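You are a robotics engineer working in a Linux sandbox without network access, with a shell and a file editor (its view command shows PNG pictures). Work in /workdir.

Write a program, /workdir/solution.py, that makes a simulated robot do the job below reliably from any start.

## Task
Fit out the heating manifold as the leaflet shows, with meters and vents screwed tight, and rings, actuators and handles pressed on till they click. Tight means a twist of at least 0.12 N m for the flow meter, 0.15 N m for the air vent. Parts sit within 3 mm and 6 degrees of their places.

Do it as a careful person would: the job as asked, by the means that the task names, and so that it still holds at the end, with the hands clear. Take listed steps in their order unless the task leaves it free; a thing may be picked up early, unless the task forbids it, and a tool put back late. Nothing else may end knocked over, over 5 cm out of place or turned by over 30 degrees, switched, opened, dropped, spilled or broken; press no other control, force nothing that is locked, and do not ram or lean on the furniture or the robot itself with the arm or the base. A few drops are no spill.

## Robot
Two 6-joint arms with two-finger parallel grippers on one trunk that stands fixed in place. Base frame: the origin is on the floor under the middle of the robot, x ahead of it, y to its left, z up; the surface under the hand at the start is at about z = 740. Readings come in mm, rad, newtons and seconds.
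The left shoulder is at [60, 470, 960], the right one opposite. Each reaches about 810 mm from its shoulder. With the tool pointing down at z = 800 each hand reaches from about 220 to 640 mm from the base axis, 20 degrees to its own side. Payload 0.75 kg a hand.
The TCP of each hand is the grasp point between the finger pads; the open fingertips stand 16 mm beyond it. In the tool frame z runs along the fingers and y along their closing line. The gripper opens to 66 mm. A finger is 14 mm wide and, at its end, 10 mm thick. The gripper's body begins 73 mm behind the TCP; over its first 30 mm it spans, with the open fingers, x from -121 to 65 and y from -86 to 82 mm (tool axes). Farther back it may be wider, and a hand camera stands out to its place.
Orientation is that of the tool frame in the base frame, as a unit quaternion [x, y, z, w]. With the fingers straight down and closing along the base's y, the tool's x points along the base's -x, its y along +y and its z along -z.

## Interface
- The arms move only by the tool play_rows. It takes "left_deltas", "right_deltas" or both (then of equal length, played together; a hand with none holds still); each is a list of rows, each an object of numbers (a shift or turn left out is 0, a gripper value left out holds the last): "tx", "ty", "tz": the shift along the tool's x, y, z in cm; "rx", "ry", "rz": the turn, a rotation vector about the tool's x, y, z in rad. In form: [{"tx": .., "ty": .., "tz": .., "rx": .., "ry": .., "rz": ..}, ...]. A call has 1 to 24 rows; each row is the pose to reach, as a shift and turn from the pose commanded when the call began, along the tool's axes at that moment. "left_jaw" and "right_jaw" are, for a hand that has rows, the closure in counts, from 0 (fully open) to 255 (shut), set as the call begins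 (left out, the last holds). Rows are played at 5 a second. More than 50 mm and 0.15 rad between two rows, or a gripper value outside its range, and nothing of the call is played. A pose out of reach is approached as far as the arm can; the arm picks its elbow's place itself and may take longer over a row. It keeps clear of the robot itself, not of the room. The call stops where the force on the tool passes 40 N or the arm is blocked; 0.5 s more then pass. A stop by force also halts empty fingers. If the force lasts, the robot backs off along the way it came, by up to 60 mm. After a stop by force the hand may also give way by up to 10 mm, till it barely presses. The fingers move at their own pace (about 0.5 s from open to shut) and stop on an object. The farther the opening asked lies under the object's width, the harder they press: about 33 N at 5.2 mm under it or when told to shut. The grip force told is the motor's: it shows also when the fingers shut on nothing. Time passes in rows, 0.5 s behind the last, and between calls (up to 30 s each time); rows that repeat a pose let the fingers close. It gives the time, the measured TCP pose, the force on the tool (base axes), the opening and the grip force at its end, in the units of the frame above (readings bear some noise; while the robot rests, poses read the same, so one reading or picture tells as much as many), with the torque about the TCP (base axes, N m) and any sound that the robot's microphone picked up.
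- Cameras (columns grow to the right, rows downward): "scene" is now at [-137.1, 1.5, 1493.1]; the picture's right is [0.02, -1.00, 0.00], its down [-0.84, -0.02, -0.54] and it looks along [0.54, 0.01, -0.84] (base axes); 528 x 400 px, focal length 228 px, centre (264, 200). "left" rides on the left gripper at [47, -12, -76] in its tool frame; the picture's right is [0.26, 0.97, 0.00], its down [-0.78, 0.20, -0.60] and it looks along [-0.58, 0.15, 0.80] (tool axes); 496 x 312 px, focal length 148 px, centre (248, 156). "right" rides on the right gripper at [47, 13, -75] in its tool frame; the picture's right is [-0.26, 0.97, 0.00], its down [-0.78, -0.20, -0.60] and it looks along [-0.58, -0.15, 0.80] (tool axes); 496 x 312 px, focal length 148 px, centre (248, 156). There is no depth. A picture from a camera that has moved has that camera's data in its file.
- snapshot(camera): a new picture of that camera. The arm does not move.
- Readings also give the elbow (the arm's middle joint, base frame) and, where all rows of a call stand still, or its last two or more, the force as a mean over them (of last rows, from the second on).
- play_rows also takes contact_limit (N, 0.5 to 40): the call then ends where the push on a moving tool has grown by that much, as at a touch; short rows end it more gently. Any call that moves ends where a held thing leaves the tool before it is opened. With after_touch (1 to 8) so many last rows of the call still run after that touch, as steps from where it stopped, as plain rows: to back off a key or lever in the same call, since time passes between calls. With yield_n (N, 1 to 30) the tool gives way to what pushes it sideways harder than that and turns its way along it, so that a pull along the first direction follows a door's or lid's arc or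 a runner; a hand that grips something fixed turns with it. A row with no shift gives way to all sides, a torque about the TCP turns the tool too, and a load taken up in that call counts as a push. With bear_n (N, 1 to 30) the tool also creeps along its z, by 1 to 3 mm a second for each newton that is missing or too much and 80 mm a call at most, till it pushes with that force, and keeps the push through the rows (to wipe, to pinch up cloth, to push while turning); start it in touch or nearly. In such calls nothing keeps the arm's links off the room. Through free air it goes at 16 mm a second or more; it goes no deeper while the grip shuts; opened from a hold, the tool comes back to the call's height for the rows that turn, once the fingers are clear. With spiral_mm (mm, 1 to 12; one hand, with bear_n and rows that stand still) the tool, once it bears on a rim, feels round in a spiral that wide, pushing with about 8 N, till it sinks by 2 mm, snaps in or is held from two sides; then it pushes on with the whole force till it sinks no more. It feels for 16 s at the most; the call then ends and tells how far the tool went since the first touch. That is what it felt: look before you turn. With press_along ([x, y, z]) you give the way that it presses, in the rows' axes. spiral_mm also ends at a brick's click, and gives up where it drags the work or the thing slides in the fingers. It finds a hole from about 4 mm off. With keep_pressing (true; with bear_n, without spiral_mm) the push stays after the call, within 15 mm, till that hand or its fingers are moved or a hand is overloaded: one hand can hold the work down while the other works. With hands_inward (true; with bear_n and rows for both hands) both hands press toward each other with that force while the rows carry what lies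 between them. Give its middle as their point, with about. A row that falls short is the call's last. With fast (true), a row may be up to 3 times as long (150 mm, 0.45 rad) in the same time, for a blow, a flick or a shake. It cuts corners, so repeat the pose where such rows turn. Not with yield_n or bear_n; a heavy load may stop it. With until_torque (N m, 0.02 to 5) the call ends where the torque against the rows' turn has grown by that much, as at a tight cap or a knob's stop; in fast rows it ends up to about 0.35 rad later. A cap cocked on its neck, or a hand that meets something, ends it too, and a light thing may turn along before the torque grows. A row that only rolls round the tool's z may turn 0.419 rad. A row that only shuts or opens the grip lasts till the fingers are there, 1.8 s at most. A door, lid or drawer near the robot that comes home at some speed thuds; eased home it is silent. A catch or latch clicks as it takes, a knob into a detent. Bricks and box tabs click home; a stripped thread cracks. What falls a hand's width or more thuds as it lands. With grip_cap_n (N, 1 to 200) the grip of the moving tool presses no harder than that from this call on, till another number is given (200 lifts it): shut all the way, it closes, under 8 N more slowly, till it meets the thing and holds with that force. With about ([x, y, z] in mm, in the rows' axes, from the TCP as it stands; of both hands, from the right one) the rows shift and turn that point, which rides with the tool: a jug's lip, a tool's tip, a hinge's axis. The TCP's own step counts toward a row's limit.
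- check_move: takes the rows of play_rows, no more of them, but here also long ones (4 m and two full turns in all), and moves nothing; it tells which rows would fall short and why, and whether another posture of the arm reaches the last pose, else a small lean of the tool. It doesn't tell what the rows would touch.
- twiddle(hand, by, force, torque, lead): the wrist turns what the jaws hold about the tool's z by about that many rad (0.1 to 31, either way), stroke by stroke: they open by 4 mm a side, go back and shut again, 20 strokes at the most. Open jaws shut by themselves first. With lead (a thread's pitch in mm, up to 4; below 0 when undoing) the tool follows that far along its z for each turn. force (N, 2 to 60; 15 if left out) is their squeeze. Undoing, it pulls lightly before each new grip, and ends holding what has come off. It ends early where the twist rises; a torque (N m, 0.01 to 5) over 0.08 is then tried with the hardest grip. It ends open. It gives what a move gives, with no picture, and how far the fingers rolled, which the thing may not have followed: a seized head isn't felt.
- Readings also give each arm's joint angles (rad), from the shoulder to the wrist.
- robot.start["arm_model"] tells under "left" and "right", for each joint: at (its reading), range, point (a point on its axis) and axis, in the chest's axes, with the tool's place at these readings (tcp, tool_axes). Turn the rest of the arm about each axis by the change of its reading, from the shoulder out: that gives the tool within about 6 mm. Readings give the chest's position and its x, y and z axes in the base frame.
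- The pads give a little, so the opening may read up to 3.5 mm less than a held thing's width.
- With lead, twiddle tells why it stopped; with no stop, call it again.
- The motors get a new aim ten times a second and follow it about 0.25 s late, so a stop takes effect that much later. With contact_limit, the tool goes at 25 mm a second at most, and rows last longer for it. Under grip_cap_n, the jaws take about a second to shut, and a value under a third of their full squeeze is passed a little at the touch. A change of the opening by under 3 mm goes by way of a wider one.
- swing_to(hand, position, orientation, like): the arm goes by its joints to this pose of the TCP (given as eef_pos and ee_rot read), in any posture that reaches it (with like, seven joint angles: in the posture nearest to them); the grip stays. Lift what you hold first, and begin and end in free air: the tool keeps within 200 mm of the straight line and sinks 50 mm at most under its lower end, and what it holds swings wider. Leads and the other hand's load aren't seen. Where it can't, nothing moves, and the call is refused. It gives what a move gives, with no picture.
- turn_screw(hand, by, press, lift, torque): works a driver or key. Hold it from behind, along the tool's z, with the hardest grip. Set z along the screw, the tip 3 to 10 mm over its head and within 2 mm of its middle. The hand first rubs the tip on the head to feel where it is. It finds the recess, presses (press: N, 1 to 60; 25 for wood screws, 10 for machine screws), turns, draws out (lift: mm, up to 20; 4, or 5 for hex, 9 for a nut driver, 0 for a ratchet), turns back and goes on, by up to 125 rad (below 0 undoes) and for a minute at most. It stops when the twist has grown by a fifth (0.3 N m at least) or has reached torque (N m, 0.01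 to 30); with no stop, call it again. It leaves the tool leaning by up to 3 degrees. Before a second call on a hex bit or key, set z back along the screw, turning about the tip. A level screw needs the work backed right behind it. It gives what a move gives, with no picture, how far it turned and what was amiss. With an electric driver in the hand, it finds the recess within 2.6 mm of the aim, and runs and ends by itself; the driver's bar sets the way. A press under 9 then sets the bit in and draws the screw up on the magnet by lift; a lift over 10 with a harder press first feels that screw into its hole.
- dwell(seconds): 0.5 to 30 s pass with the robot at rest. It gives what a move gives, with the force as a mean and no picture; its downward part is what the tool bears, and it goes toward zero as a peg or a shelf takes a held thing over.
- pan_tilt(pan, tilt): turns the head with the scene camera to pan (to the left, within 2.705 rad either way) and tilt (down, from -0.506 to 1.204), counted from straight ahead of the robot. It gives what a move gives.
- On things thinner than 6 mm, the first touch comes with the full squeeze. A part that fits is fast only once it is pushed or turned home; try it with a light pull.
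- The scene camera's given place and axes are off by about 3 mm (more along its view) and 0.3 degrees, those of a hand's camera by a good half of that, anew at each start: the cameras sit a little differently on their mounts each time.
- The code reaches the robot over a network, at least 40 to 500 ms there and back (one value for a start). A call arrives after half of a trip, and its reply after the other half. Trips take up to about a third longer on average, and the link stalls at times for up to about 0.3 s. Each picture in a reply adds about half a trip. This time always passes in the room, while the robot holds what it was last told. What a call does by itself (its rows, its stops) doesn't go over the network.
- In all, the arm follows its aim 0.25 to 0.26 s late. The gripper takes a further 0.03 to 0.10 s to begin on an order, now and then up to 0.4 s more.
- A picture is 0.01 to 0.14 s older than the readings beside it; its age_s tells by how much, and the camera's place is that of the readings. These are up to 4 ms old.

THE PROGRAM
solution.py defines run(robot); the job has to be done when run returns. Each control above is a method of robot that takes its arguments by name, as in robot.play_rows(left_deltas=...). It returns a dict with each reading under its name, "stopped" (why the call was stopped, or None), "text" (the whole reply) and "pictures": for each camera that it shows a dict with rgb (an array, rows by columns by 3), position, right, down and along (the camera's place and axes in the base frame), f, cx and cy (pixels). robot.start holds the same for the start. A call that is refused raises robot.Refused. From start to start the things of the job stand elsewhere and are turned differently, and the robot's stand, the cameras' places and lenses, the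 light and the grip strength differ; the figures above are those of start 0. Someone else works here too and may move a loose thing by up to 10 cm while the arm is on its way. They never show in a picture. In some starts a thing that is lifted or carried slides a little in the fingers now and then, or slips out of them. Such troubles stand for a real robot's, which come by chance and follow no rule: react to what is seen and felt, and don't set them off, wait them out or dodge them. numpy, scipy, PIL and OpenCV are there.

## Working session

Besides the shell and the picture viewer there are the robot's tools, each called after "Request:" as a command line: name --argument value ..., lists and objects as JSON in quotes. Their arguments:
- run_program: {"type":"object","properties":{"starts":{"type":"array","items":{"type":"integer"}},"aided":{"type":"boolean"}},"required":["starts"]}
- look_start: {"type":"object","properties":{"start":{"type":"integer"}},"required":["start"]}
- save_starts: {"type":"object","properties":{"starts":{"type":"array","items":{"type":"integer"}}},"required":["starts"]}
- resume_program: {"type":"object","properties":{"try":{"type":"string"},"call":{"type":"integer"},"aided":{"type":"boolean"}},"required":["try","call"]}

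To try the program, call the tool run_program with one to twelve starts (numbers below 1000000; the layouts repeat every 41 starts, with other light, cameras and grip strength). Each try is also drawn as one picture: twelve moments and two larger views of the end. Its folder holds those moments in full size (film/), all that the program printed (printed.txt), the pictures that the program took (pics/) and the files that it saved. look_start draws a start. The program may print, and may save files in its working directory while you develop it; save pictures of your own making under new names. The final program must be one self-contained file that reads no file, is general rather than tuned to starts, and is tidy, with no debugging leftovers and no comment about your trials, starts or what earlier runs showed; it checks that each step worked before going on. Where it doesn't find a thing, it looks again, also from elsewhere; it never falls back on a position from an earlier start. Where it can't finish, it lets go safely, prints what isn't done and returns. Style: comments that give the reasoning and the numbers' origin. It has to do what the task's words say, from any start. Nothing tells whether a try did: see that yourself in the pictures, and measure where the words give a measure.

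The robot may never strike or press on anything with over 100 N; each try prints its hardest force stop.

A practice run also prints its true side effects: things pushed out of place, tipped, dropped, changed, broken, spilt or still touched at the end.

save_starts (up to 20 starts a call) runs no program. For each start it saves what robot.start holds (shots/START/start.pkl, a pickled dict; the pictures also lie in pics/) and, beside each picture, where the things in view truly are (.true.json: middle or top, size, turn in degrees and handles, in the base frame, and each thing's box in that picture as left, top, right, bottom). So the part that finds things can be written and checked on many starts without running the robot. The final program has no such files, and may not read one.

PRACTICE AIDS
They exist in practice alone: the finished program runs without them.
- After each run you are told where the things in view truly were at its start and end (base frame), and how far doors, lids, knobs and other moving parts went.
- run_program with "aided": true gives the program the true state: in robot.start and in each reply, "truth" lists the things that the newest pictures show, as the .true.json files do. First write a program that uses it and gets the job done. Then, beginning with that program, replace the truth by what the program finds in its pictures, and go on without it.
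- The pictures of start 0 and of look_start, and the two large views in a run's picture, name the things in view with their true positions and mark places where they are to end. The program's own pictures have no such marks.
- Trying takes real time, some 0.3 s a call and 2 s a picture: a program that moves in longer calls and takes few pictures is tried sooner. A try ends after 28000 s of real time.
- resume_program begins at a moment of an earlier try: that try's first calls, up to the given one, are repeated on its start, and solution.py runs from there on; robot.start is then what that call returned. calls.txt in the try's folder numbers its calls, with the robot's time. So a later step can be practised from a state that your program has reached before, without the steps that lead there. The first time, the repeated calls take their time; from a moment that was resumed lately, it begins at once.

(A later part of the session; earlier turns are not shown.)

View /workdir/o.png

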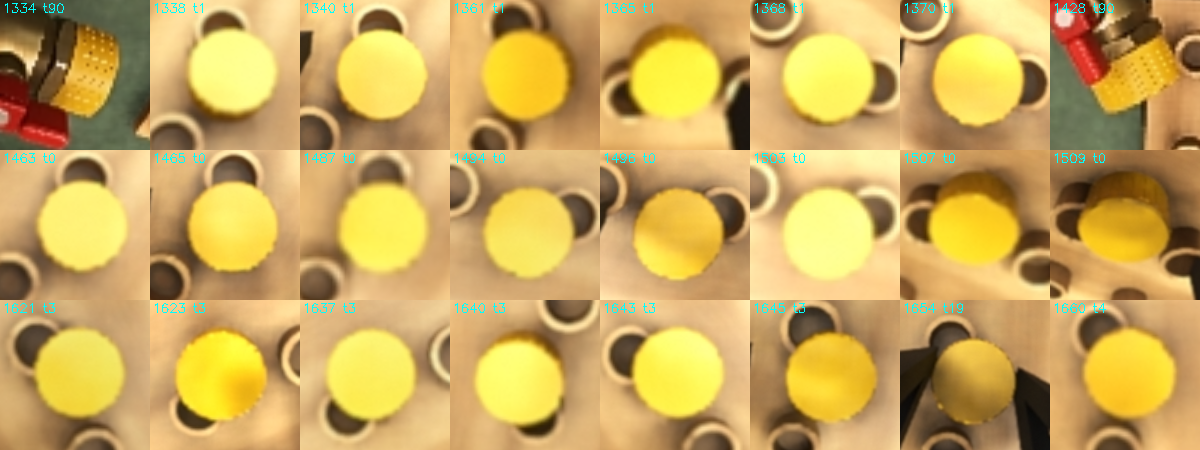

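```bash
cd /workdir; wc -l src/*.py | tail -12; cat src/a_base.py src/b_arm.py
```

```text
   110 src/a_base.py
   312 src/b_arm.py
   107 src/c_calib.py
   129 src/d_kit.py
   176 src/e_net.py
   337 src/f_scene.py
   402 src/g_plan.py
   575 src/h_work.py
   204 src/i_job.py
    43 src/j_weights.py
  2395 total
import base64
import itertools
import re
import zlib

import cv2
import numpy as np
from scipy.optimize import least_squares
from scipy.spatial.transform import Rotation

# Lengths are in mm, angles in rad, forces in N, all in the base frame.
TABLE_Z = 740.0
EX, EY, EZ = np.eye(3)
DEG = np.pi / 180


class Trouble(Exception):
    """A step did not work out; whoever catches this looks again and tries anew."""


def note(*words):
    """Reports progress."""
    print(*words)


# ---------------------------------------------------------------- geometry

def unit(v):
    v = np.asarray(v, float)
    return v / np.maximum(np.linalg.norm(v, axis=-1, keepdims=True), 1e-12)


def norm(v):
    return np.linalg.norm(v, axis=-1)


def turn(rotvec):
    """Rotation matrices from rotation vectors."""
    return Rotation.from_rotvec(rotvec).as_matrix()


def rotvec(matrix):
    return Rotation.from_matrix(matrix).as_rotvec()


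def angle(a, b):
    """The angle between two directions."""
    return np.arctan2(norm(np.cross(a, b)), np.sum(np.multiply(a, b), -1))


def swing(a, b):
    """The least rotation that takes direction a to direction b."""
    axis = np.cross(a, b)
    return turn(unit(axis if norm(axis) > 1e-9 else square_to(a)) * angle(a, b))


def square_to(a):
    """Some direction at right angles to a."""
    return unit(np.cross(a, EX if abs(a[0]) < 0.7 else EY))


def heading(azimuth):
    return np.stack([np.cos(azimuth), np.sin(azimuth), np.zeros_like(azimuth)], -1)


def pose(position=0.0, rotation=np.eye(3)):
    """4 x 4 poses from positions and rotation matrices; either may be a stack."""
    position, rotation = np.asarray(position, float), np.asarray(rotation)
    t = np.zeros(np.broadcast_shapes(position.shape[:-1], rotation.shape[:-2]) + (4, 4))
    t[..., :3, :3], t[..., :3, 3], t[..., 3, 3] = rotation, position, 1
    return t


def inverse(t):
    back = np.swapaxes(t[..., :3, :3], -1, -2)
    return pose(-(back @ t[..., :3, 3:])[..., 0], back)


def apply(t, points):
    return np.asarray(points) @ np.swapaxes(t[..., :3, :3], -1, -2) + t[..., None, :3, 3]


def shifted(t, shift):
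    return pose(t[..., :3, 3] + shift, t[..., :3, :3])


def tool_pose(position, along, closing):
    """The pose of a tool whose fingers point along one direction and close along the other."""
    z, y = np.broadcast_arrays(unit(along), closing)
    x = unit(np.cross(y, z))
    return pose(position, np.stack([x, np.cross(z, x), z], -1))


def pointing_down(position, yaw=0.0, lean=(0.0, 0.0)):
    """Fingers down, the hand's camera looking toward yaw; lean tips the fingers toward x and y."""
    t = tool_pose(position, -EZ, heading(yaw + np.pi / 2))
    return pose(position, turn([lean[1], -lean[0], 0]) @ t[:3, :3])


def between(a, b, fractions):
    """Poses on the straight way from pose a to pose b."""
    s = np.asarray(fractions, float)[:, None]
    return pose(a[:3, 3] + s * (b[:3, 3] - a[:3, 3]),
                a[:3, :3] @ turn(s * rotvec(a[:3, :3].T @ b[:3, :3])))


def apart(a, b):
    """Distance and angle between poses."""
    trace = np.sum(a[..., :3, :3] * b[..., :3, :3], (-1, -2))
    return norm(a[..., :3, 3] - b[..., :3, 3]), np.arccos(np.clip((trace - 1) / 2, -1, 1))
from a_base import *  # DEV

# ---------------------------------------------------------------- the arms

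# Link lengths, read off robot.start["arm_model"].
UPPER_ARM = np.array([60.0, 0.0, 300.0])
FOREARM = 300.0
WRIST_TO_TCP = 199.7
MOVING_JOINTS = [0, 1, 3, 4, 5, 6]     # the third of the seven readings is always 0
# A little inside the given ranges. The elbow is straight at 0.2; near there the robot falls short of its rows.
JOINT_LOW = np.array([-2.9, -1.7, 0.42, -2.9, -1.75, -3.02])
JOINT_HIGH = np.array([2.9, 1.2, 3.0, 2.9, 2.15, 3.02])

# Measured with free moves all over the table: a joint ends SAG rad per N m of gravity torque past
# its command, and STICTION rad short of it in the direction in which it last moved.
SAG = np.array([0.0, 3.2, 2.5, 15.0, 12.0, 0.0]) * 1e-3
STICTION = np.array([4.0, 12.0, 7.5, 2.5, 1.5, 5.5]) * 1e-3

FULL_OPENING = 66.0
FINGER_TIP = 16.0                      # along the tool's z
PALM = -73.0

# Spread of an arm's unknowns from start to start: joint zeros (rad), tilt of its foot (rad),
# shift of its foot (mm), shift (mm) and turn (rad) of its camera on the mount.
CALIBRATION_SPREAD = np.array([0.02] * 3 + [0.035] * 3 + [0.01] * 2 + [1.5] * 3 + [1.5] * 3 + [0.004] * 3)


def finger_half_width(z):
    """A finger at the tool's z: 14 wide and 10 thick at its tip, and growing toward its root."""
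    return np.minimum(7 + 0.36 * (FINGER_TIP - z), 29)


def finger_thickness(z):
    return np.clip(3 + 0.45 * (FINGER_TIP - z), 10, 28)


def spin(axis, angles):
    """Rotation matrices about the y axis (1) or the z axis (2)."""
    c, s = np.cos(angles), np.sin(angles)
    i, j = (2, 0) if axis == 1 else (0, 1)
    r = np.zeros(np.shape(angles) + (3, 3))
    r[..., axis, axis], r[..., i, i], r[..., j, j], r[..., j, i], r[..., i, j] = 1, c, c, s, -s
    return r


class Kinematics:
    """One arm's geometry: as the robot reckons it ("nominal") and as it truly is."""

    def __init__(self, side, shoulder, mount):
        self.sign = 1.0 if side == "right" else -1.0     # the left arm's roll joints are mirrored
        self.shoulder = np.asarray(shoulder, float)
        self.mount = mount                               # the camera's given pose in the tool frame
        self.calibrate(np.zeros(len(CALIBRATION_SPREAD)))

    def calibrate(self, unknowns):
        self.unknowns = unknowns
        self.zeros = unknowns[:6]
        tilt = turn([*unknowns[6:8], 0])
        self.foot = pose(self.shoulder + unknowns[8:11] - tilt @ self.shoulder, tilt)
        self.true_mount = pose(self.mount[:3, 3] + unknowns[11:14], turn(unknowns[14:17]) @ self.mount[:3, :3])

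    def links(self, q):
        """Nominal elbow, wrist and tool pose."""
        q = np.asarray(q)
        upper = spin(2, self.sign * q[..., 0]) @ spin(1, q[..., 1])
        elbow = self.shoulder + upper @ UPPER_ARM
        fore = upper @ spin(1, q[..., 2])
        wrist = elbow + FOREARM * fore[..., 2]
        tool = fore @ spin(2, self.sign * q[..., 3]) @ spin(1, q[..., 4]) @ spin(2, self.sign * q[..., 5])
        return elbow, wrist, pose(wrist + WRIST_TO_TCP * tool[..., 2], tool)

    def nominal(self, q):
        return self.links(q)[2]

    def nominal_joints(self, t):
        """Joint angles (elbow up, wrist bent down) for nominal poses; NaN out of reach."""
        w = t[..., :3, 3] - WRIST_TO_TCP * t[..., :3, 2] - self.shoulder
        upper, crook = norm(UPPER_ARM), np.arctan2(UPPER_ARM[0], UPPER_ARM[2])
        cosine = (np.sum(w * w, -1) - upper ** 2 - FOREARM ** 2) / (2 * upper * FOREARM)
        bend = np.arccos(np.where(np.abs(cosine) <= 1, cosine, np.nan))
        waist = np.arctan2(w[..., 1], w[..., 0])
        shoulder = (np.arctan2(norm(w[..., :2]), w[..., 2]) - crook
                    - np.arctan2(FOREARM * np.sin(bend), upper + FOREARM * np.cos(bend)))
        m = np.swapaxes(spin(2, waist) @ spin(1, shoulder + bend + crook), -1, -2) @ t[..., :3, :3]
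        return np.stack([self.sign * waist, shoulder, bend + crook,
                         self.sign * np.arctan2(m[..., 1, 2], m[..., 0, 2]),
                         np.arccos(np.clip(m[..., 2, 2], -1, 1)),
                         self.sign * np.arctan2(m[..., 2, 1], -m[..., 2, 0])], -1)

    def true(self, q):
        """Where the tool truly is at these readings."""
        return self.foot @ self.nominal(q + self.zeros)

    def joints(self, t):
        """The readings at which the tool truly has these poses."""
        return self.nominal_joints(inverse(self.foot) @ t) - self.zeros

    def reaches(self, t):
        """Whether poses lie in the joints' ranges, away from the wrist's straight (singular) posture."""
        q = self.joints(t)
        return np.all((q >= JOINT_LOW) & (q <= JOINT_HIGH), -1) & (q[..., 4] > 0.25)

    def camera(self, q):
        """Where the hand's camera truly is at these readings."""
        return self.true(q) @ self.true_mount

    def sharpen(self, q, t, angle_spread=6e-4):
        """Joint readings are coarse (steps of 1.5 mrad); the nominal pose t read with them (to 0.1 mm) refines them."""
        poses = self.nominal(q + np.vstack([np.zeros(6), 1e-5 * np.eye(6)]))
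        misses = np.hstack([(poses[:, :3, 3] - t[:3, 3]) / 0.1, rotvec(poses[:, :3, :3] @ t[:3, :3].T) / angle_spread])
        slope = (misses[1:] - misses[0]) / 1e-5
        return q - np.linalg.solve(slope @ slope.T + np.eye(6) / 6e-4 ** 2, slope @ misses[0])

    def sag(self, q):
        """How far gravity pulls the joints past their commands (link masses of about 0.8, 0.5, 0.9 kg)."""
        elbow, wrist, tool = self.links(q)
        hand = wrist + 80 * tool[..., :3, 2]
        upper, fore = self.shoulder + 0.7 * (elbow - self.shoulder), elbow + 0.43 * (wrist - elbow)
        pitch = heading(self.sign * np.asarray(q)[..., 0] + np.pi / 2)
        roll = unit(wrist - elbow)

        def torque(axis, pivot, *masses):
            return sum(np.sum(np.cross(at - pivot, -9.81e-3 * kg * EZ) * axis, -1) for kg, at in masses)

        shoulder = torque(pitch, self.shoulder, (0.8, upper), (0.5, fore), (0.9, hand))
        return SAG * np.stack([0 * shoulder, shoulder, torque(pitch, elbow, (0.5, fore), (0.9, hand)),
                               torque(self.sign * roll, wrist, (0.9, hand)),
                               torque(unit(np.cross(roll, tool[..., :3, 2])), wrist, (0.9, hand)), 0 * shoulder], -1)


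def given_camera(picture):
    axes = np.array([picture["right"], picture["down"], picture["along"]]).T
    return pose(picture["position"], Rotation.from_matrix(axes).as_matrix())


def given_tool(reply, side):
    return pose(reply[side + "_eef_pos"], Rotation.from_quat(reply[side + "_ee_rot"]).as_matrix())


class View:
    """A hand camera's picture with the readings that place it."""

    def __init__(self, arm, picture):
        self.arm, self.opening, self.load = arm, arm.opening, arm.load
        self.rgb = np.asarray(picture["rgb"])
        self.f = picture["f"]
        self.centre = np.array([picture["cx"], picture["cy"]]) - 0.5     # pixel centres lie at whole numbers
        self.q = arm.sharpen(arm.q, given_camera(picture) @ inverse(arm.mount), 1e-4)
        self.place()

    def place(self):
        self.camera = self.arm.camera(self.q)
        self.tool = self.arm.true(self.q)
        self.eye = self.camera[:3, 3]

    def project(self, points):
        """Pixels and depths of points."""
        local = (np.asarray(points) - self.eye) @ self.camera[:3, :3]
        depth = local[..., 2]
        return local[..., :2] / np.maximum(depth, 1e-3)[..., None] * self.f + self.centre, depth

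    def rays(self, pixels):
        xy = (np.asarray(pixels) - self.centre) / self.f
        return unit(np.concatenate([xy, np.ones_like(xy[..., :1])], -1) @ self.camera[:3, :3].T)

    def shows(self, point, within):
        pixel, depth = self.project(point)
        return depth > 0 and norm(point - self.eye) < within and np.all(np.abs(pixel - self.centre) < self.centre - 5)

    def hides(self, point):
        """Whether a finger, or what the fingers hold, is in front of a point."""
        sight = apply(inverse(self.tool), self.eye + np.arange(20, 150, 5)[:, None] * unit(point - self.eye))
        x, y, z = np.abs(sight[:, 0]), np.abs(sight[:, 1]) - self.opening / 2, sight[:, 2]
        if np.any((z < FINGER_TIP + 3) & (x < finger_half_width(z) + 3) & (y > -3) & (y < finger_thickness(z) + 3)):
            return True
        return self.load is not None and self.load.kind.contains(apply(inverse(self.load.pose), sight), 3).any()


class Arm(Kinematics):
    """Moves one arm to true poses, making up for its sag and friction."""

    def __init__(self, robot, side):
        chest = np.array(robot.start["chest position"]).round()
        super().__init__(side, chest + robot.start["arm_model"][side]["point"][1],
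                         inverse(given_tool(robot.start, side)) @ given_camera(robot.start["pictures"][side]))
        self.robot, self.side = robot, side
        self.jaw, self.load, self.clicked = 0, None, False
        self.read(robot.start)
        self.forget_command()

    def read(self, reply):
        self.reply = reply
        self.stopped = reply.get("stopped") or ("out of reach" if "out of reach" in reply["text"] else None)
        self.listen(reply)
        self.opening = reply[self.side + "_width"]
        self.force = np.array(reply[self.side + "_ft_force"])
        self.moment = np.array(reply[self.side + "_moment"])
        self.q = self.sharpen(np.array(reply[self.side + "_joint angles"])[MOVING_JOINTS], given_tool(reply, self.side))
        return reply

    def listen(self, reply):
        """A catch snaps or clicks as it takes, and pops as it lets go."""
        for sound in re.findall(r"\b(snap|click|pop)\b", reply["text"].partition("heard")[2]):
            self.clicked = sound != "pop"

    @property
    def tool(self):
        return self.true(self.q)

    def forget_command(self):
        """After a stop the command is unknown; take the one that would hold the arm where it is."""
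        command = self.q - self.sag(self.q)
        # A too straight elbow is bent in such a way that the hand stays about where it is.
        command += max(JOINT_LOW[2] - 0.04 - command[2], 0) * np.array([0, -0.5, 1, 0, -0.5, 0])
        self.command, self.command_known = np.clip(command, JOINT_LOW - 0.04, JOINT_HIGH + 0.015), False

    def look(self):
        reply = self.robot.snapshot(camera=self.side)
        self.listen(reply)
        return View(self, reply["pictures"][self.side])

    def restate_command(self):
        """Rows count from the last command, so an unknown one is first replaced by the only absolute order there is."""
        if self.command_known:
            return
        t = self.nominal(self.command)
        self.read(self.robot.swing_to(hand=self.side, position=t[:3, 3].tolist(),
                                      orientation=Rotation.from_matrix(t[:3, :3]).as_quat().tolist(),
                                      like=np.insert(self.command, 2, 0).tolist()))
        self.command_known = not self.stopped

    def rows(self, commands, pace=0.13, **options):
        """Plays joint commands, in rows of at most 45 mm and pace rad; returns why it was stopped, or None."""
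        for _ in range(2):      # even steps of the joints are uneven for the tool, so a second round is needed
            commands = np.vstack([self.command, commands])
            distances, rotations = apart(self.nominal(commands[:-1]), self.nominal(commands[1:]))
            counts = np.maximum(distances / 46, rotations / pace).astype(int) + 1
            commands = np.vstack([np.linspace(a, b, count + 1)[1:] for a, b, count in zip(commands, commands[1:], counts)])
        per_call = min(24, int(3 / pace))     # a call's whole turn stays under half a turn
        for first in range(0, len(commands), per_call):
            batch = commands[first:first + per_call]
            rows = [dict(zip(("tx", "ty", "tz", "rx", "ry", "rz"), (*(t[:3, 3] / 10).tolist(), *rotvec(t[:3, :3]).tolist())))
                    for t in inverse(self.nominal(self.command)) @ self.nominal(batch)]
            self.read(self.robot.play_rows(**{self.side + "_deltas": rows, self.side + "_jaw": self.jaw}, **options))
            self.command = batch[-1]
            if self.stopped or "bear_n" in options:
                self.forget_command()
                break
        return self.stopped

    def follow(self, path, **options):
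        """Takes the joints through a path of readings; returns why it was stopped, or None."""
        self.restate_command()
        path = np.asarray(path)
        lead = STICTION * np.tanh(np.diff(np.vstack([self.q, path]), axis=0) / 0.001)
        commands = path - self.sag(path) + lead
        # The arm creeps on for most of a second; the last command is held, so that readings and pictures show it at rest.
        return self.rows(np.vstack([commands, commands[-1], commands[-1]]), **options)

    def line(self, goal, step=25.0):
        """Joint readings on the straight way to a pose, at most step mm and 0.1 rad apart."""
        distance, rotation = apart(self.tool, goal)
        count = max(1, int(np.ceil(max(distance / step, rotation / 0.1))))
        path = self.joints(between(self.tool, goal, np.arange(1, count + 1) / count))
        if not np.all(np.abs(np.diff(np.vstack([self.q, path]), axis=0)) < 0.6):
            raise Trouble("a pose is out of reach")
        return path

    def move(self, goal, step=25.0, **options):
        return self.follow(self.line(goal, step), **options)

    def edge(self, goal, step=25.0):
        """A short move. A joint that already leans the right way keeps its lead, so the errors of SAG drop out."""
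        self.restate_command()
        path = self.line(goal, step)
        short, slack = path[-1] - self.q, self.command + self.sag(self.q) - self.q
        lead = np.sign(short) * np.clip(np.sign(short) * slack, 0.9 * STICTION, 1.5 * STICTION + 0.005)
        commands = np.where(np.abs(short) > 7e-4, path - self.sag(path) + lead, self.command)
        return self.rows(np.vstack([commands, commands[-1], commands[-1]]))

    def settle(self, goal, along, tolerance=0.6, leeway=1.4):
        """Nudges the tool till it is within a tolerance of a line through the goal, and within a leeway along it.

        The joints stick and slip by a millimetre or two, so that may take several goes.
        """
        for nudge in range(8):
            miss, eased = self.tool[:3, 3] - goal[:3, 3], max(1, nudge / 4)
            level = abs(miss @ along) < leeway * eased
            if level and norm(np.cross(miss, along)) < tolerance * eased and apart(self.tool, goal)[1] < 0.014 * eased:
                return
            if norm(self.force) > 17:      # more than friction explains: it bears on something
                return
            if self.edge(shifted(goal, level * (miss @ along) * along)):
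                raise Trouble("a nudge was stopped: %s" % self.stopped)

    def roll(self, by, pace, **options):
        """Turns the tool about its z and leaves the other joints' commands alone; returns how far it went."""
        self.restate_command()
        before = self.q[5]
        self.rows(self.command + by * self.sign * np.eye(6)[5], pace, **options)
        return (self.q[5] - before) * self.sign

    def stay(self, count=1, **options):
        return self.rows(np.tile(self.command, (count, 1)), **options)

    def aim_jaws(self, opening):
        """Sets the opening that the fingers take during the next rows."""
        self.jaw = int(round(np.clip(255 * (1 - opening / FULL_OPENING), 0, 255)))

    def grip(self, opening):
        self.aim_jaws(opening)
        self.stay()
```

```bash
cd /workdir; cat src/d_kit.py src/f_scene.py
```

```text
from c_calib import *  # DEV

# ---------------------------------------------------------------- the kit's shapes
#
# All sizes were measured in the hand cameras' pictures. A solid is the 32 corners of a prism.

def post(radius, low, high, at=(0.0, 0.0)):
    """An upright cylinder."""
    rim = radius * heading(np.arange(16) * np.pi / 8) + [*at, 0]
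    return np.vstack([rim + low * EZ, rim + high * EZ])


def block(xs, ys, zs):
    """A box between two x, two y and two z."""
    return np.tile([[x, y, z] for x in xs for y in ys for z in zs], (4, 1)).astype(float)


class Kind:
    """A kind of loose part. Its frame sits at its middle, z from foot to top, y along a handle's wings.

    stack: its sections as (radius, from, to), measured from the foot; for a handle, half its
    thickness and half its span take the radius' place.
    holds: heights above the foot at which the fingers may take it, the best first.
    rests: tilts (degrees) at which it stays on a table, each with how little use that is for fitting it.
    """

    def __init__(self, index, name, stack, holds, rests):
        self.index, self.name, self.holds, self.rests = index, name, holds, rests
        self.winged = len(stack[0]) == 4
        self.length = max(section[-1] for section in stack)
        self.stack = np.array(stack, float)
        self.stack[:, -2:] -= self.length / 2
        self.solids = np.array([block((-s[0], s[0]), (-s[1], s[1]), s[2:]) if self.winged else post(*s)
                                for s in self.stack])
        self.points = np.unique(self.solids.reshape(-1, 3), axis=0)
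        self.radius = norm(self.points[:, :2]).max()
        steps = 2 if self.winged else 36
        self.symmetries = pose(np.zeros(3), turn(np.arange(steps)[:, None] * 2 * np.pi / steps * EZ))

    def lowest(self, rotation):
        """How far its lowest point lies under its middle."""
        return -(rotation[..., 2, :] @ self.points.T).min(-1)

    def contains(self, points, margin):
        """Which points, given in its frame, lie in it or within a margin of it."""
        x, y, z = np.asarray(points).T
        return np.any([(np.maximum(abs(x) - s[0], abs(y) - s[1]) if self.winged else np.hypot(x, y) - s[0]) < margin
                       for s in self.stack] & (z > self.stack[:, -2:-1] - margin) & (z < self.stack[:, -1:] + margin), 0)


HANDLE_STACK = [(6.5, 7.5, 0, 17), (4, 26, 7, 21)]
METER = Kind(0, "flow meter", [(9.5, 0, 13.5), (13, 13.5, 21), (9.75, 21, 36), (7, 36, 72)], (48, 56, 66, 30, 17, 3), {0: 0, 95: 2})
RING = Kind(1, "lock ring", [(14.5, 0, 13)], (6.5, 9), {0: 0})
INSERT = Kind(2, "valve insert", [(9.3, 0, 13.5), (11.4, 13.5, 23), (5, 23, 31)], (17, 20), {0: 0, 81: 2, 147: 6})
ACTUATOR = Kind(3, "actuator", [(19.5, 0, 52.5)], (36, 24), {0: 0, 90: 2, 180: 4})
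VENT = Kind(4, "air vent", [(7.75, 0, 12.5), (11, 12.5, 21), (15.2, 21, 59), (4.25, 59, 67)], (40, 52, 27), {0: 0.3, 87: 2})
THERMOMETER = Kind(5, "thermometer", [(4.25, 0, 21.5), (19, 21.5, 34)], (27, 30, 9), {0: 0.8, 56: 0.8, 90: 2, 180: 4})
BLUE_HANDLE = Kind(6, "blue handle", HANDLE_STACK, (12, 8, 16), {0: 0, 90: 2, 180: 4})
RED_HANDLE = Kind(7, "red handle", HANDLE_STACK, (12, 8, 16), {0: 0, 90: 2, 180: 4})
CAP = Kind(8, "inlet cap", [(19, 0, 20)], (10, 13), {0: 0, 90: 0.5, 180: 4})
KINDS = [METER, RING, INSERT, ACTUATOR, VENT, THERMOMETER, BLUE_HANDLE, RED_HANDLE, CAP]

# What else the nets know, numbered on from the kinds: the tops of the manifold's ports, wells and
# stems, its two ends, the board's sleeves, small packs, and a foot corner of a standing leaflet.
PORT, WELL, STEM, INLET, PLUG, SLEEVE, PACK, CORNER = range(9, 17)
CLASSES = 17

# The manifold's frame lies on the table under the middle ports. x runs along the bars, away from
# the inlets; the blue bar lies at y = -48 and z = 60, the red one at y = 48 and z = 80.
BLUE_BAR, RED_BAR = BARS = np.array([[0, -48.0, 60], [0, 48.0, 80]])
LOOPS = (50, 0, -50)

# Each bar's features as (class, place along the bar, top above its axis, radius).
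BAR_FEATURES = ([(PORT, x, 34, 14.5) for x in LOOPS] + [(PORT, 100, 34, 12), (WELL, -100, 42, 9),
                (STEM, -153, 41, 4), (INLET, -194, 0, 0), (PLUG, 127, 0, 0)])
MANIFOLD_MARKS = [(mark, bar + [x, 0, top]) for bar in BARS for mark, x, top, _ in BAR_FEATURES]
MANIFOLD_SOLIDS = np.array(
    [post(radius, 0, bar[2] + top, (x, bar[1])) for bar in BARS for _, x, top, radius in BAR_FEATURES if radius]
    + [post(9, 0, bar[2] + 32, (-153, bar[1])) for bar in BARS]
    + [block(xs, bar[1] + np.array([-r, r]), (0, bar[2] + r)) for bar in BARS
       for xs, r in (((-194, -177), 16.5), ((-177, 130), 21))]
    + [block((x - 14, x + 14), (-96, 96), (0, 7)) for x in (-85, 85)])

# The kit's board has its frame on the table under its middle. Sleeves as (x, y, radius, top).
BOARD_HALF = np.array([132.5, 170.0])
BOARD_HEIGHT = 14.0
SLEEVES = ([(x, y, 13.5, 30) for x in (36, -32) for y in (134, 76.5, 19)]
           + [(104, y, 12, 30) for y in (-76, -139.5)] + [(36, y, 8.5, 37) for y in (-55, -129)])
BOARD_MARKS = [(SLEEVE, pose([x, y, top])) for x, y, _, top in SLEEVES]
BOARD_SOLIDS = np.array([block(*np.outer(BOARD_HALF, [-1, 1]), (0, BOARD_HEIGHT))]
                        + [post(radius, 0, top, (x, y)) for x, y, radius, top in SLEEVES])

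# A leaflet is a tent card, 420 wide, 193 deep and 265 high: here a stair that encloses it, with x
# along its foot from a corner and y toward its back.
LEAFLET_SOLIDS = np.array([block((-5, 425), (96.5 * z / 265 - 14, 200), (0, z + 8)) for z in np.linspace(20, 265, 13)])

TRUNK_FRONT = 130.0


class Seat:
    """A part's place on the manifold.

    middle: where the part's middle ends up. entry: the length over which it slides in a close fit.
    guide: the length before that over which it passes loosely over something.
    thread: the last part of the entry, which is covered by screwing. torque: what counts as tight.
    """

    def __init__(self, kind, bar, along, height, entry, guide=0.0, clicks=False, thread=0.0, torque=0.0):
        self.kind, self.entry, self.mouth = kind, entry, entry + guide
        self.clicks, self.thread, self.torque = clicks, thread, torque
        self.name = "%s on the %s bar at %d" % (kind.name, "red" if bar[1] > 0 else "blue", along)
        self.middle = bar + [along, 0, height]
        # Caps point out of the inlets; the others stand upright, handles in line with their bar.
        self.local = pose(self.middle, turn(-np.pi / 2 * EY if kind is CAP else np.pi / 2 * EZ))
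        self.filled = False      # a part sits here
        self.done = False        # ... and is known to be home, clicked in or screwed tight
        self.turned = 0.0        # how far it has been screwed in


def leaflet_steps():
    """The seats in the leaflet's order."""
    return ([Seat(METER, RED_BAR, x, 56, 14, thread=5, torque=0.12) for x in LOOPS]
            + [Seat(RING, RED_BAR, x, 48, 14.5, guide=36, clicks=True) for x in LOOPS]
            + [Seat(INSERT, BLUE_BAR, x, 36, 13.5) for x in LOOPS]
            + [Seat(ACTUATOR, BLUE_BAR, x, 52, 9, guide=17, clicks=True) for x in LOOPS]
            + [Seat(VENT, bar, 100, 54, 13.5, thread=4, torque=0.15) for bar in BARS[::-1]]
            + [Seat(THERMOMETER, bar, -100, 38, 21) for bar in BARS[::-1]]
            + [Seat(kind, bar, -153, 41, 10.5, clicks=True) for kind, bar in zip((BLUE_HANDLE, RED_HANDLE), BARS)]
            + [Seat(CAP, bar, -187.5, 0, 16.5) for bar in BARS[::-1]])
from e_net import *  # DEV

# ---------------------------------------------------------------- what is where

def misfit(difference, weight):
    """Squared length of a difference, in spreads."""
    return difference @ weight @ difference


def loosened(weight, spread):
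    return np.linalg.inv(np.linalg.inv(weight) + spread ** 2 * np.eye(3))


def robust_mean(values, weights, start):
    """The weighted mean of vectors near start, and its weight; those some spreads off count little."""
    mean = start
    for _ in range(4):
        shares = [weight / (1 + misfit(value - mean, weight) / 8) for value, weight in zip(values, weights)]
        mean = np.linalg.solve(sum(shares), sum(share @ value for share, value in zip(shares, values)))
    return mean, sum(shares)


class Thing(Sighting):
    """Something that has been sighted, with its pose from all its sightings."""

    def __init__(self, sighting, scene):
        super().__init__(sighting.mark, sighting.middle, sighting.axis, sighting.wing)
        self.kind = KINDS[self.mark] if self.mark < PORT else None
        self.scene, self.sightings, self.belief = scene, [], 0.0
        self.add(sighting)

    def add(self, sighting):
        self.sightings = sorted(self.sightings, key=lambda s: -np.trace(s.axis_weight))[:11] + [sighting]
        # True things mostly get log odds over 3 from the finder, look-alikes under 1.
        self.belief = min(self.belief + np.clip(sighting.evidence / 3, 0, 1), 4.0)
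        self.middle, self.weight = robust_mean([s.middle for s in self.sightings], [s.weight for s in self.sightings], self.middle)
        self.fuse_axes()
        if self.kind:
            self.rest()
        elif self.mark == CORNER:
            covariance = np.linalg.inv(self.weight)
            self.middle = self.middle + covariance[2] * (TABLE_Z - self.middle[2]) / covariance[2, 2]

    def fuse_axes(self):
        """Starts from the line that most sightings agree with; a vote then tells the top from the foot."""
        def support(candidate):
            return sum(np.trace(s.axis_weight) ** 0.5 * np.exp(-(norm(np.cross(s.axis, candidate.axis)) / 0.35) ** 2)
                       for s in self.sightings)

        line = max(self.sightings, key=support).axis
        axis, self.axis_weight = robust_mean([s.axis_toward(line) for s in self.sightings],
                                             [s.axis_weight for s in self.sightings], line)
        vote = sum(s.odds_toward(line) for s in self.sightings) + 0.01 * line[2]
        self.axis, self.odds = unit(-axis if vote < 0 else axis), abs(vote)
        if is_winged(self.mark):
            self.wing = np.linalg.eigh(sum(np.trace(s.weight) * np.outer(s.wing, s.wing) for s in self.sightings))[1][:, 2]

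    def rest(self):
        """Sharpens the pose by what holds the part up: a picture tells height less well than the flat table does."""
        tilt = angle(self.axis, EZ) / DEG
        floors, level = self.scene.floors_at(self.middle, self.kind.radius + 2)
        # Only these tilts are stable on level ground; in a sleeve or at an edge others are, too.
        nearest = min([0, 180] + list(self.kind.rests), key=lambda rest: abs(rest - tilt))
        if abs(nearest - tilt) < (12 if level else 4):
            self.axis = unit(self.axis * [1, 1, 0] + 1e-9 * EX) * np.sin(nearest * DEG) + EZ * np.cos(nearest * DEG)
        if is_winged(self.mark) and abs(self.wing[2]) < 0.12:
            self.wing = unit(self.wing * [1, 1, 0])
        covariance = np.linalg.inv(self.weight)
        gap = min((floor + self.kind.lowest(self.pose[:3, :3]) - self.middle[2] for floor in floors), key=abs)
        variance = covariance[2, 2] + (0.5 if level else 1.0) ** 2
        if abs(gap) < 1.5 + 2.5 * variance ** 0.5:
            self.middle = self.middle + covariance[2] * gap / variance
            self.weight = self.weight + np.outer(EZ, EZ) / (variance - covariance[2, 2])

    def doubt(self, touched=False):
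        """Lets the next pictures decide where it is; if it was touched, also how it lies."""
        if touched:
            self.sightings = [Sighting(self.mark, self.middle, self.axis, self.wing, 3.0, 0.3)]
            self.sightings[0].odds = self.odds / 2
        for s in self.sightings:
            s.middle, s.weight = self.middle, np.eye(3) / (4.0 * len(self.sightings))
        self.weight = np.eye(3) / 4.0


class Fixture:
    """The manifold or the board: a known pattern of marks, standing on the table at some x, y and yaw."""

    def __init__(self):
        self.state, self.weight = None, None
        self.agreeing = 0      # marks that the last picture showed in their places
        self.missed = 0        # marks looked for in vain since it was last seen well

    @property
    def pose(self):
        return pose([*self.state[:2], TABLE_Z], turn(self.state[2] * EZ))

    def find(self, things, marks, least):
        """Tries every yaw with every thing as every mark of its class; keeps the pose that explains the most."""
        pairs = [(thing, local[:3, 3]) for thing in things for mark, local in marks
                 if thing.mark == mark and abs(thing.middle[2] - TABLE_Z - local[2, 3]) < 10]
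        if len(pairs) < least:
            return False
        seen, local = np.array([t.middle[:2] for t, _ in pairs]), np.array([local for _, local in pairs])
        worth = np.array([min(thing.belief, 3) for thing, _ in pairs])
        best = (0,)
        for yaw in np.arange(0, 360, 1.5) * DEG:
            origins = seen - (local @ turn(yaw * EZ).T)[:, :2]
            distances = norm(origins[:, None] - origins)
            scores = np.exp(-(distances / 5) ** 2) @ worth
            if scores.max() > best[0]:
                best = scores.max(), [*origins[scores.argmax()], yaw], distances[scores.argmax()] < 7
        if np.sum(best[2]) < least:
            return False
        self.state, self.weight, self.missed = np.array(best[1]), np.diag([0.01, 0.01, 100.0]), 0
        self.update([pair for pair, agrees in zip(pairs, best[2]) if agrees])
        return True

    def update(self, pairs):
        """Takes in (sighting, where that lies in the fixture's frame) pairs; returns how many agree."""
        before, weight, agreeing = self.state, self.weight, 0
        for _ in range(5):
            weight, pull, agreeing = self.weight.copy(), self.weight @ (before - self.state), 0
            for sighting, local in pairs:
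                lever = self.pose[:3, :3] @ local
                miss = sighting.middle - self.pose[:3, 3] - lever
                slope = np.column_stack([EX, EY, np.cross(EZ, lever)])
                off = misfit(miss, sighting.weight)
                share = slope.T @ sighting.weight / (1 + off / 6)
                weight, pull, agreeing = weight + share @ slope, pull + share @ miss, agreeing + (off < 20)
            self.state = self.state + np.linalg.solve(weight, pull)
        self.weight = weight
        return agreeing

    def doubt(self, spread):
        """It may have shifted by this much, and turned by as much at 150 mm from its middle."""
        self.weight = np.linalg.inv(np.linalg.inv(self.weight) + np.diag([spread, spread, spread / 150]) ** 2)


class Scene:
    """Keeps track of the manifold, the board, the loose parts and whatever else is in the way."""

    def __init__(self):
        self.eyes, self.seats = Eyes(), leaflet_steps()
        self.manifold, self.board = Fixture(), Fixture()
        self.things = []
        self.table_edge = 0.0      # x of the table's near edge
        self.located = False       # whether the manifold and the board have been found

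    @property
    def lost(self):
        """Whether a few pictures in a row have failed to show the manifold or the board where it was."""
        return max(self.manifold.missed, self.board.missed) > 24

    def parts(self, kind=None):
        """The loose parts, the surest first."""
        return sorted((t for t in self.things if t.kind and kind in (None, t.kind)), key=lambda t: -t.belief)

    def forget(self, thing):
        self.things = [t for t in self.things if t is not thing]

    def expect(self, kind, placed, odds):
        """Notes a part that has just been set down."""
        sighting = Sighting(kind.index, placed[:3, 3], placed[:3, 2], placed[:3, 1], 2.0, 0.1)
        sighting.odds = odds
        self.things.append(Thing(sighting, self))
        self.things[-1].belief = 2.5

    def missing(self, kind):
        """How many more parts of a kind are needed than are known to lie about."""
        return sum(seat.kind is kind and not seat.filled for seat in self.seats) - sum(t.belief > 1.2 for t in self.parts(kind))

    def seat_pose(self, seat):
        return self.manifold.pose @ seat.local

    def seat_around(self, thing):
        """The open seat that a loose part has got into or onto, if any."""
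        for seat in self.seats:
            x, y, out = apply(inverse(self.seat_pose(seat)), [thing.middle])[0]
            if seat.kind is thing.kind and not seat.filled and np.hypot(x, y) < 12 and -6 < out < seat.mouth + 5:
                return seat
        return None

    def floors_at(self, point, radius):
        """The heights on which a part at this point may rest, and whether the ground there is level and bare."""
        if not self.located:
            return (TABLE_Z, TABLE_Z + BOARD_HEIGHT), False
        local = apply(inverse(self.board.pose), [point])[0]
        outside = np.max(np.abs(local[:2]) - BOARD_HALF)
        floors = [TABLE_Z] * int(outside > -radius) + [TABLE_Z + BOARD_HEIGHT] * int(outside < 4)
        by_sleeve = any(np.hypot(local[0] - x, local[1] - y) < r + radius for x, y, r, _ in SLEEVES)
        return floors, len(floors) == 1 and not by_sleeve

    def in_work_area(self, points):
        """The kit's own stretch of the table: from 75 mm past the manifold to 230 mm past the board."""
        return ((apply(inverse(self.manifold.pose), points)[..., 0] < 205)
                & np.all(apply(inverse(self.board.pose), points)[..., :2] < [330, 400], -1))

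    def plausible(self, sighting):
        """Whether a sighting can be what it is taken for, rather than a print on the leaflet or a fitted part."""
        height = sighting.middle[2] - TABLE_Z
        if not -25 < height < (35 if sighting.mark == CORNER else 215):
            return False
        if not self.located:
            return True
        local = apply(inverse(self.manifold.pose), [sighting.middle])[0]
        if sighting.mark >= PORT:
            return sighting.mark != CORNER or (-760 < local[0] < 160 and local[1] > 90)
        on_manifold = abs(local[0] + 40) < 185 and abs(local[1]) < 80
        if any(seat.filled and norm(local - seat.middle) < (22 if seat.kind.index == sighting.mark else 12) for seat in self.seats):
            return False
        # A bare port looks much like a ring or a cap.
        if (any(norm(local - mark + 4 * EZ) < 9 for _, mark in MANIFOLD_MARKS)
                and not any(seat.kind.index == sighting.mark and norm(local - seat.middle) < 15 for seat in self.seats)):
            return False
        return self.in_work_area([sighting.middle])[0] and (height < 75 or on_manifold)

    def manifold_marks(self):
        """The marks that are not covered, and the fitted parts that show well, as (class, pose in the manifold's frame)."""
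        filled = [seat for seat in self.seats if seat.filled]
        marks = [(mark, pose(local, swing(EZ, EX) if mark in (INLET, PLUG) else np.eye(3))) for mark, local in MANIFOLD_MARKS
                 if all(norm((local - seat.middle)[:2]) > 10 for seat in filled)]
        return marks + [(seat.kind.index, seat.local) for seat in filled if seat.done and seat.kind not in (RING, INSERT)]

    def observe(self, view, search=True):
        """Takes in a picture. Without search, only the manifold is looked at."""
        if self.located:
            self.follow(view, self.manifold, self.manifold_marks())
            if search:
                self.follow(view, self.board, BOARD_MARKS)
        if not search:
            return
        expected = [t for t in self.things if view.shows(t.middle, 420) and (t.kind or t.mark >= PACK or not self.located)]
        proposed = [p for p in self.eyes.propose(view) if not PORT <= p.mark <= SLEEVE or not self.located]
        for guess in proposed:
            if PORT <= guess.mark <= PACK:
                guess.axis = -EY if guess.mark in (INLET, PLUG) else EZ
        guesses = [s for s in self.eyes.refine(view, proposed + expected, 1) if s.seen > 0.1]
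        sightings = []
        for s in sorted(self.eyes.refine(view, guesses, 2), key=lambda s: s.blur):
            ray = unit(s.middle - view.eye)
            held = view.load and (norm(s.middle - (view.tool @ view.load.pose)[:3, 3]) < 35 or view.hides(s.middle))
            if s.seen > 0.5 and self.plausible(s) and not held:
                twin = next((o for o in sightings if o.mark == s.mark and norm(np.cross(o.middle - s.middle, ray)) < 9), s)
                twin.evidence = max(twin.evidence, s.evidence)
                sightings += [s] * (twin is s)
        unseen = list(expected)
        for s in sightings:
            offs = [misfit(s.middle - t.middle, np.linalg.inv(np.linalg.inv(s.weight) + np.linalg.inv(t.weight) + 2 * np.eye(3)))
                    if t.mark == s.mark else np.inf for t in self.things]
            if offs and min(offs) < 20:
                thing = self.things[np.argmin(offs)]
                thing.add(s)
                # The refiner alone takes too much for what it is told to expect, so the finder has to agree where it looks.
                if s.evidence > -1.5 or angle(thing.middle - view.eye, -EZ) > Eyes.CONE - 4 * DEG:
                    unseen = [t for t in unseen if t is not thing]
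            elif s.evidence > 0.7:
                self.things.append(Thing(s, self))
        for thing in unseen:
            if not view.hides(thing.middle):
                # A close look from above counts most; from afar, other parts may be in the way.
                thing.belief -= np.interp(norm((thing.middle - view.eye) * [1.6, 1.6, 1]), [220, 480], [1.6, 0.25])
        self.tidy()

    def follow(self, view, fixture, marks):
        """Corrects a fixture's pose by those of its marks that the picture shows."""
        marks = [(mark, local, fixture.pose @ local) for mark, local in marks]
        marks = [m for m in marks if view.shows(m[2][:3, 3], 330) and not view.hides(m[2][:3, 3])]
        sightings = self.eyes.refine(view, [Sighting(mark, t[:3, 3], t[:3, 2], t[:3, 1]) for mark, _, t in marks])
        fixture.doubt(0.3)
        fixture.agreeing = fixture.update([(s, m[1][:3, 3]) for s, m in zip(sightings, marks) if s.seen > 0.6])
        fixture.missed = 0 if fixture.agreeing >= max(2, 0.4 * len(marks)) else fixture.missed + len(marks)

    def tidy(self):
        """Drops what is no longer believed in, and the less certain of two parts in one place."""
        def clash(thing, surer):
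            if thing.kind and surer.kind:
                return surer.kind.contains(apply(inverse(surer.pose), [thing.middle]), 3)[0]
            return thing.mark == surer.mark and norm(thing.middle - surer.middle) < (10 if thing.mark < PACK else 30)

        kept = []
        for thing in sorted(self.things, key=lambda t: -t.belief):
            if thing.belief > 0.2 and not any(norm(thing.middle - t.middle) < 45 and clash(thing, t) for t in kept):
                kept.append(thing)
        self.things = kept

    def locate(self):
        """Finds the manifold and the board among the marks sighted so far."""
        self.located = self.manifold.find(self.things, self.manifold_marks(), 6) and self.board.find(self.things, BOARD_MARKS, 4)
        if self.located:
            self.things = [t for t in self.things if not PORT <= t.mark <= SLEEVE and self.plausible(t)]
            for thing in self.parts():
                thing.rest()
        return self.located

    def leaflet_feet(self):
        """The two foot corners of the kit's leaflet, the right one first, or None. They lie 420 mm apart, roughly along y."""
        corners = [t for t in self.things if t.mark == CORNER and t.belief > 0.6]
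        pairs = [(a, b) for a in corners for b in corners if abs(norm(b.middle - a.middle) - 420) < 15
                 and b.middle[1] - a.middle[1] > 395 and apply(inverse(self.board.pose), [b.middle])[0, 1] < 100]
        return max(pairs, key=lambda pair: pair[0].belief * pair[1].belief, default=None)

    def leaflets(self):
        """The poses of the standing leaflets, each at its right foot corner."""
        feet = self.leaflet_feet()
        if feet:
            standing = [(feet[0].middle, feet[1].middle - feet[0].middle)]
        else:      # not made out: take it to stand right behind the manifold and the board
            standing = [((self.board.pose @ pose([150, y, 0]))[:3, 3], EY) for y in (-560, -380)]
        # A corner farther to the left belongs to the neighbouring job's leaflet.
        standing += [(t.middle, EY) for t in self.things if t.mark == CORNER and t.belief > 1.5
                     and apply(inverse(self.board.pose), [t.middle])[0, 1] > 100]
        return [pose(corner, np.column_stack([unit(foot), unit(np.cross(foot, EZ)), EZ])) for corner, foot in standing]

    def solids(self, without=(), bare=None):
        """Everything that the hands must keep clear of, less some things and what the part on the seat bare will cover."""
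        stand = [block((0, 195), (-900, 900), (0, 840)), block((0, TRUNK_FRONT), (-250, 250), (0, 1600))]
        if not self.located:
            # Nothing is known: anything may stand as high as the manifold, bare or fitted, and a leaflet behind it.
            return np.concatenate([stand, [block((0, 900), (-900, 900), (0, TABLE_Z + 135 + 40 * self.seats[0].filled))],
                                   apply(pose([540, 900, TABLE_Z], turn(-np.pi / 2 * EZ)), LEAFLET_SOLIDS * [4.3, 1, 1])])
        manifold, board = self.manifold.pose, self.board.pose
        groups = [stand, apply(manifold, MANIFOLD_SOLIDS), apply(board, BOARD_SOLIDS),
                  # The neighbouring jobs on both sides.
                  apply(manifold, [block((205, 900), (-300, 500), (0, 130))]),
                  apply(board, [block((-300, 500), (400, 900), (0, 30)), block((225, 500), (400, 900), (0, 280))])]
        groups += [apply(self.seat_pose(seat), seat.kind.solids) for seat in self.seats if seat.filled]
        groups += [apply(leaflet, LEAFLET_SOLIDS) for leaflet in self.leaflets()]
        for thing in self.things:
            if thing.kind and thing not in without:
                groups.append(apply(thing.pose, thing.kind.solids))
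            elif thing.mark == PACK and thing.belief > 1.5:
                groups.append([post(43, 0, TABLE_Z + 20, thing.middle[:2])])
        solids = np.concatenate(groups)
        if bare is None:
            return solids
        cover = np.abs(apply(bare.local, bare.kind.points) - bare.middle).max(0)[:2] + 1
        return solids[np.any(np.abs(apply(inverse(manifold), solids) - bare.middle)[..., :2] > cover, (1, 2))]
```

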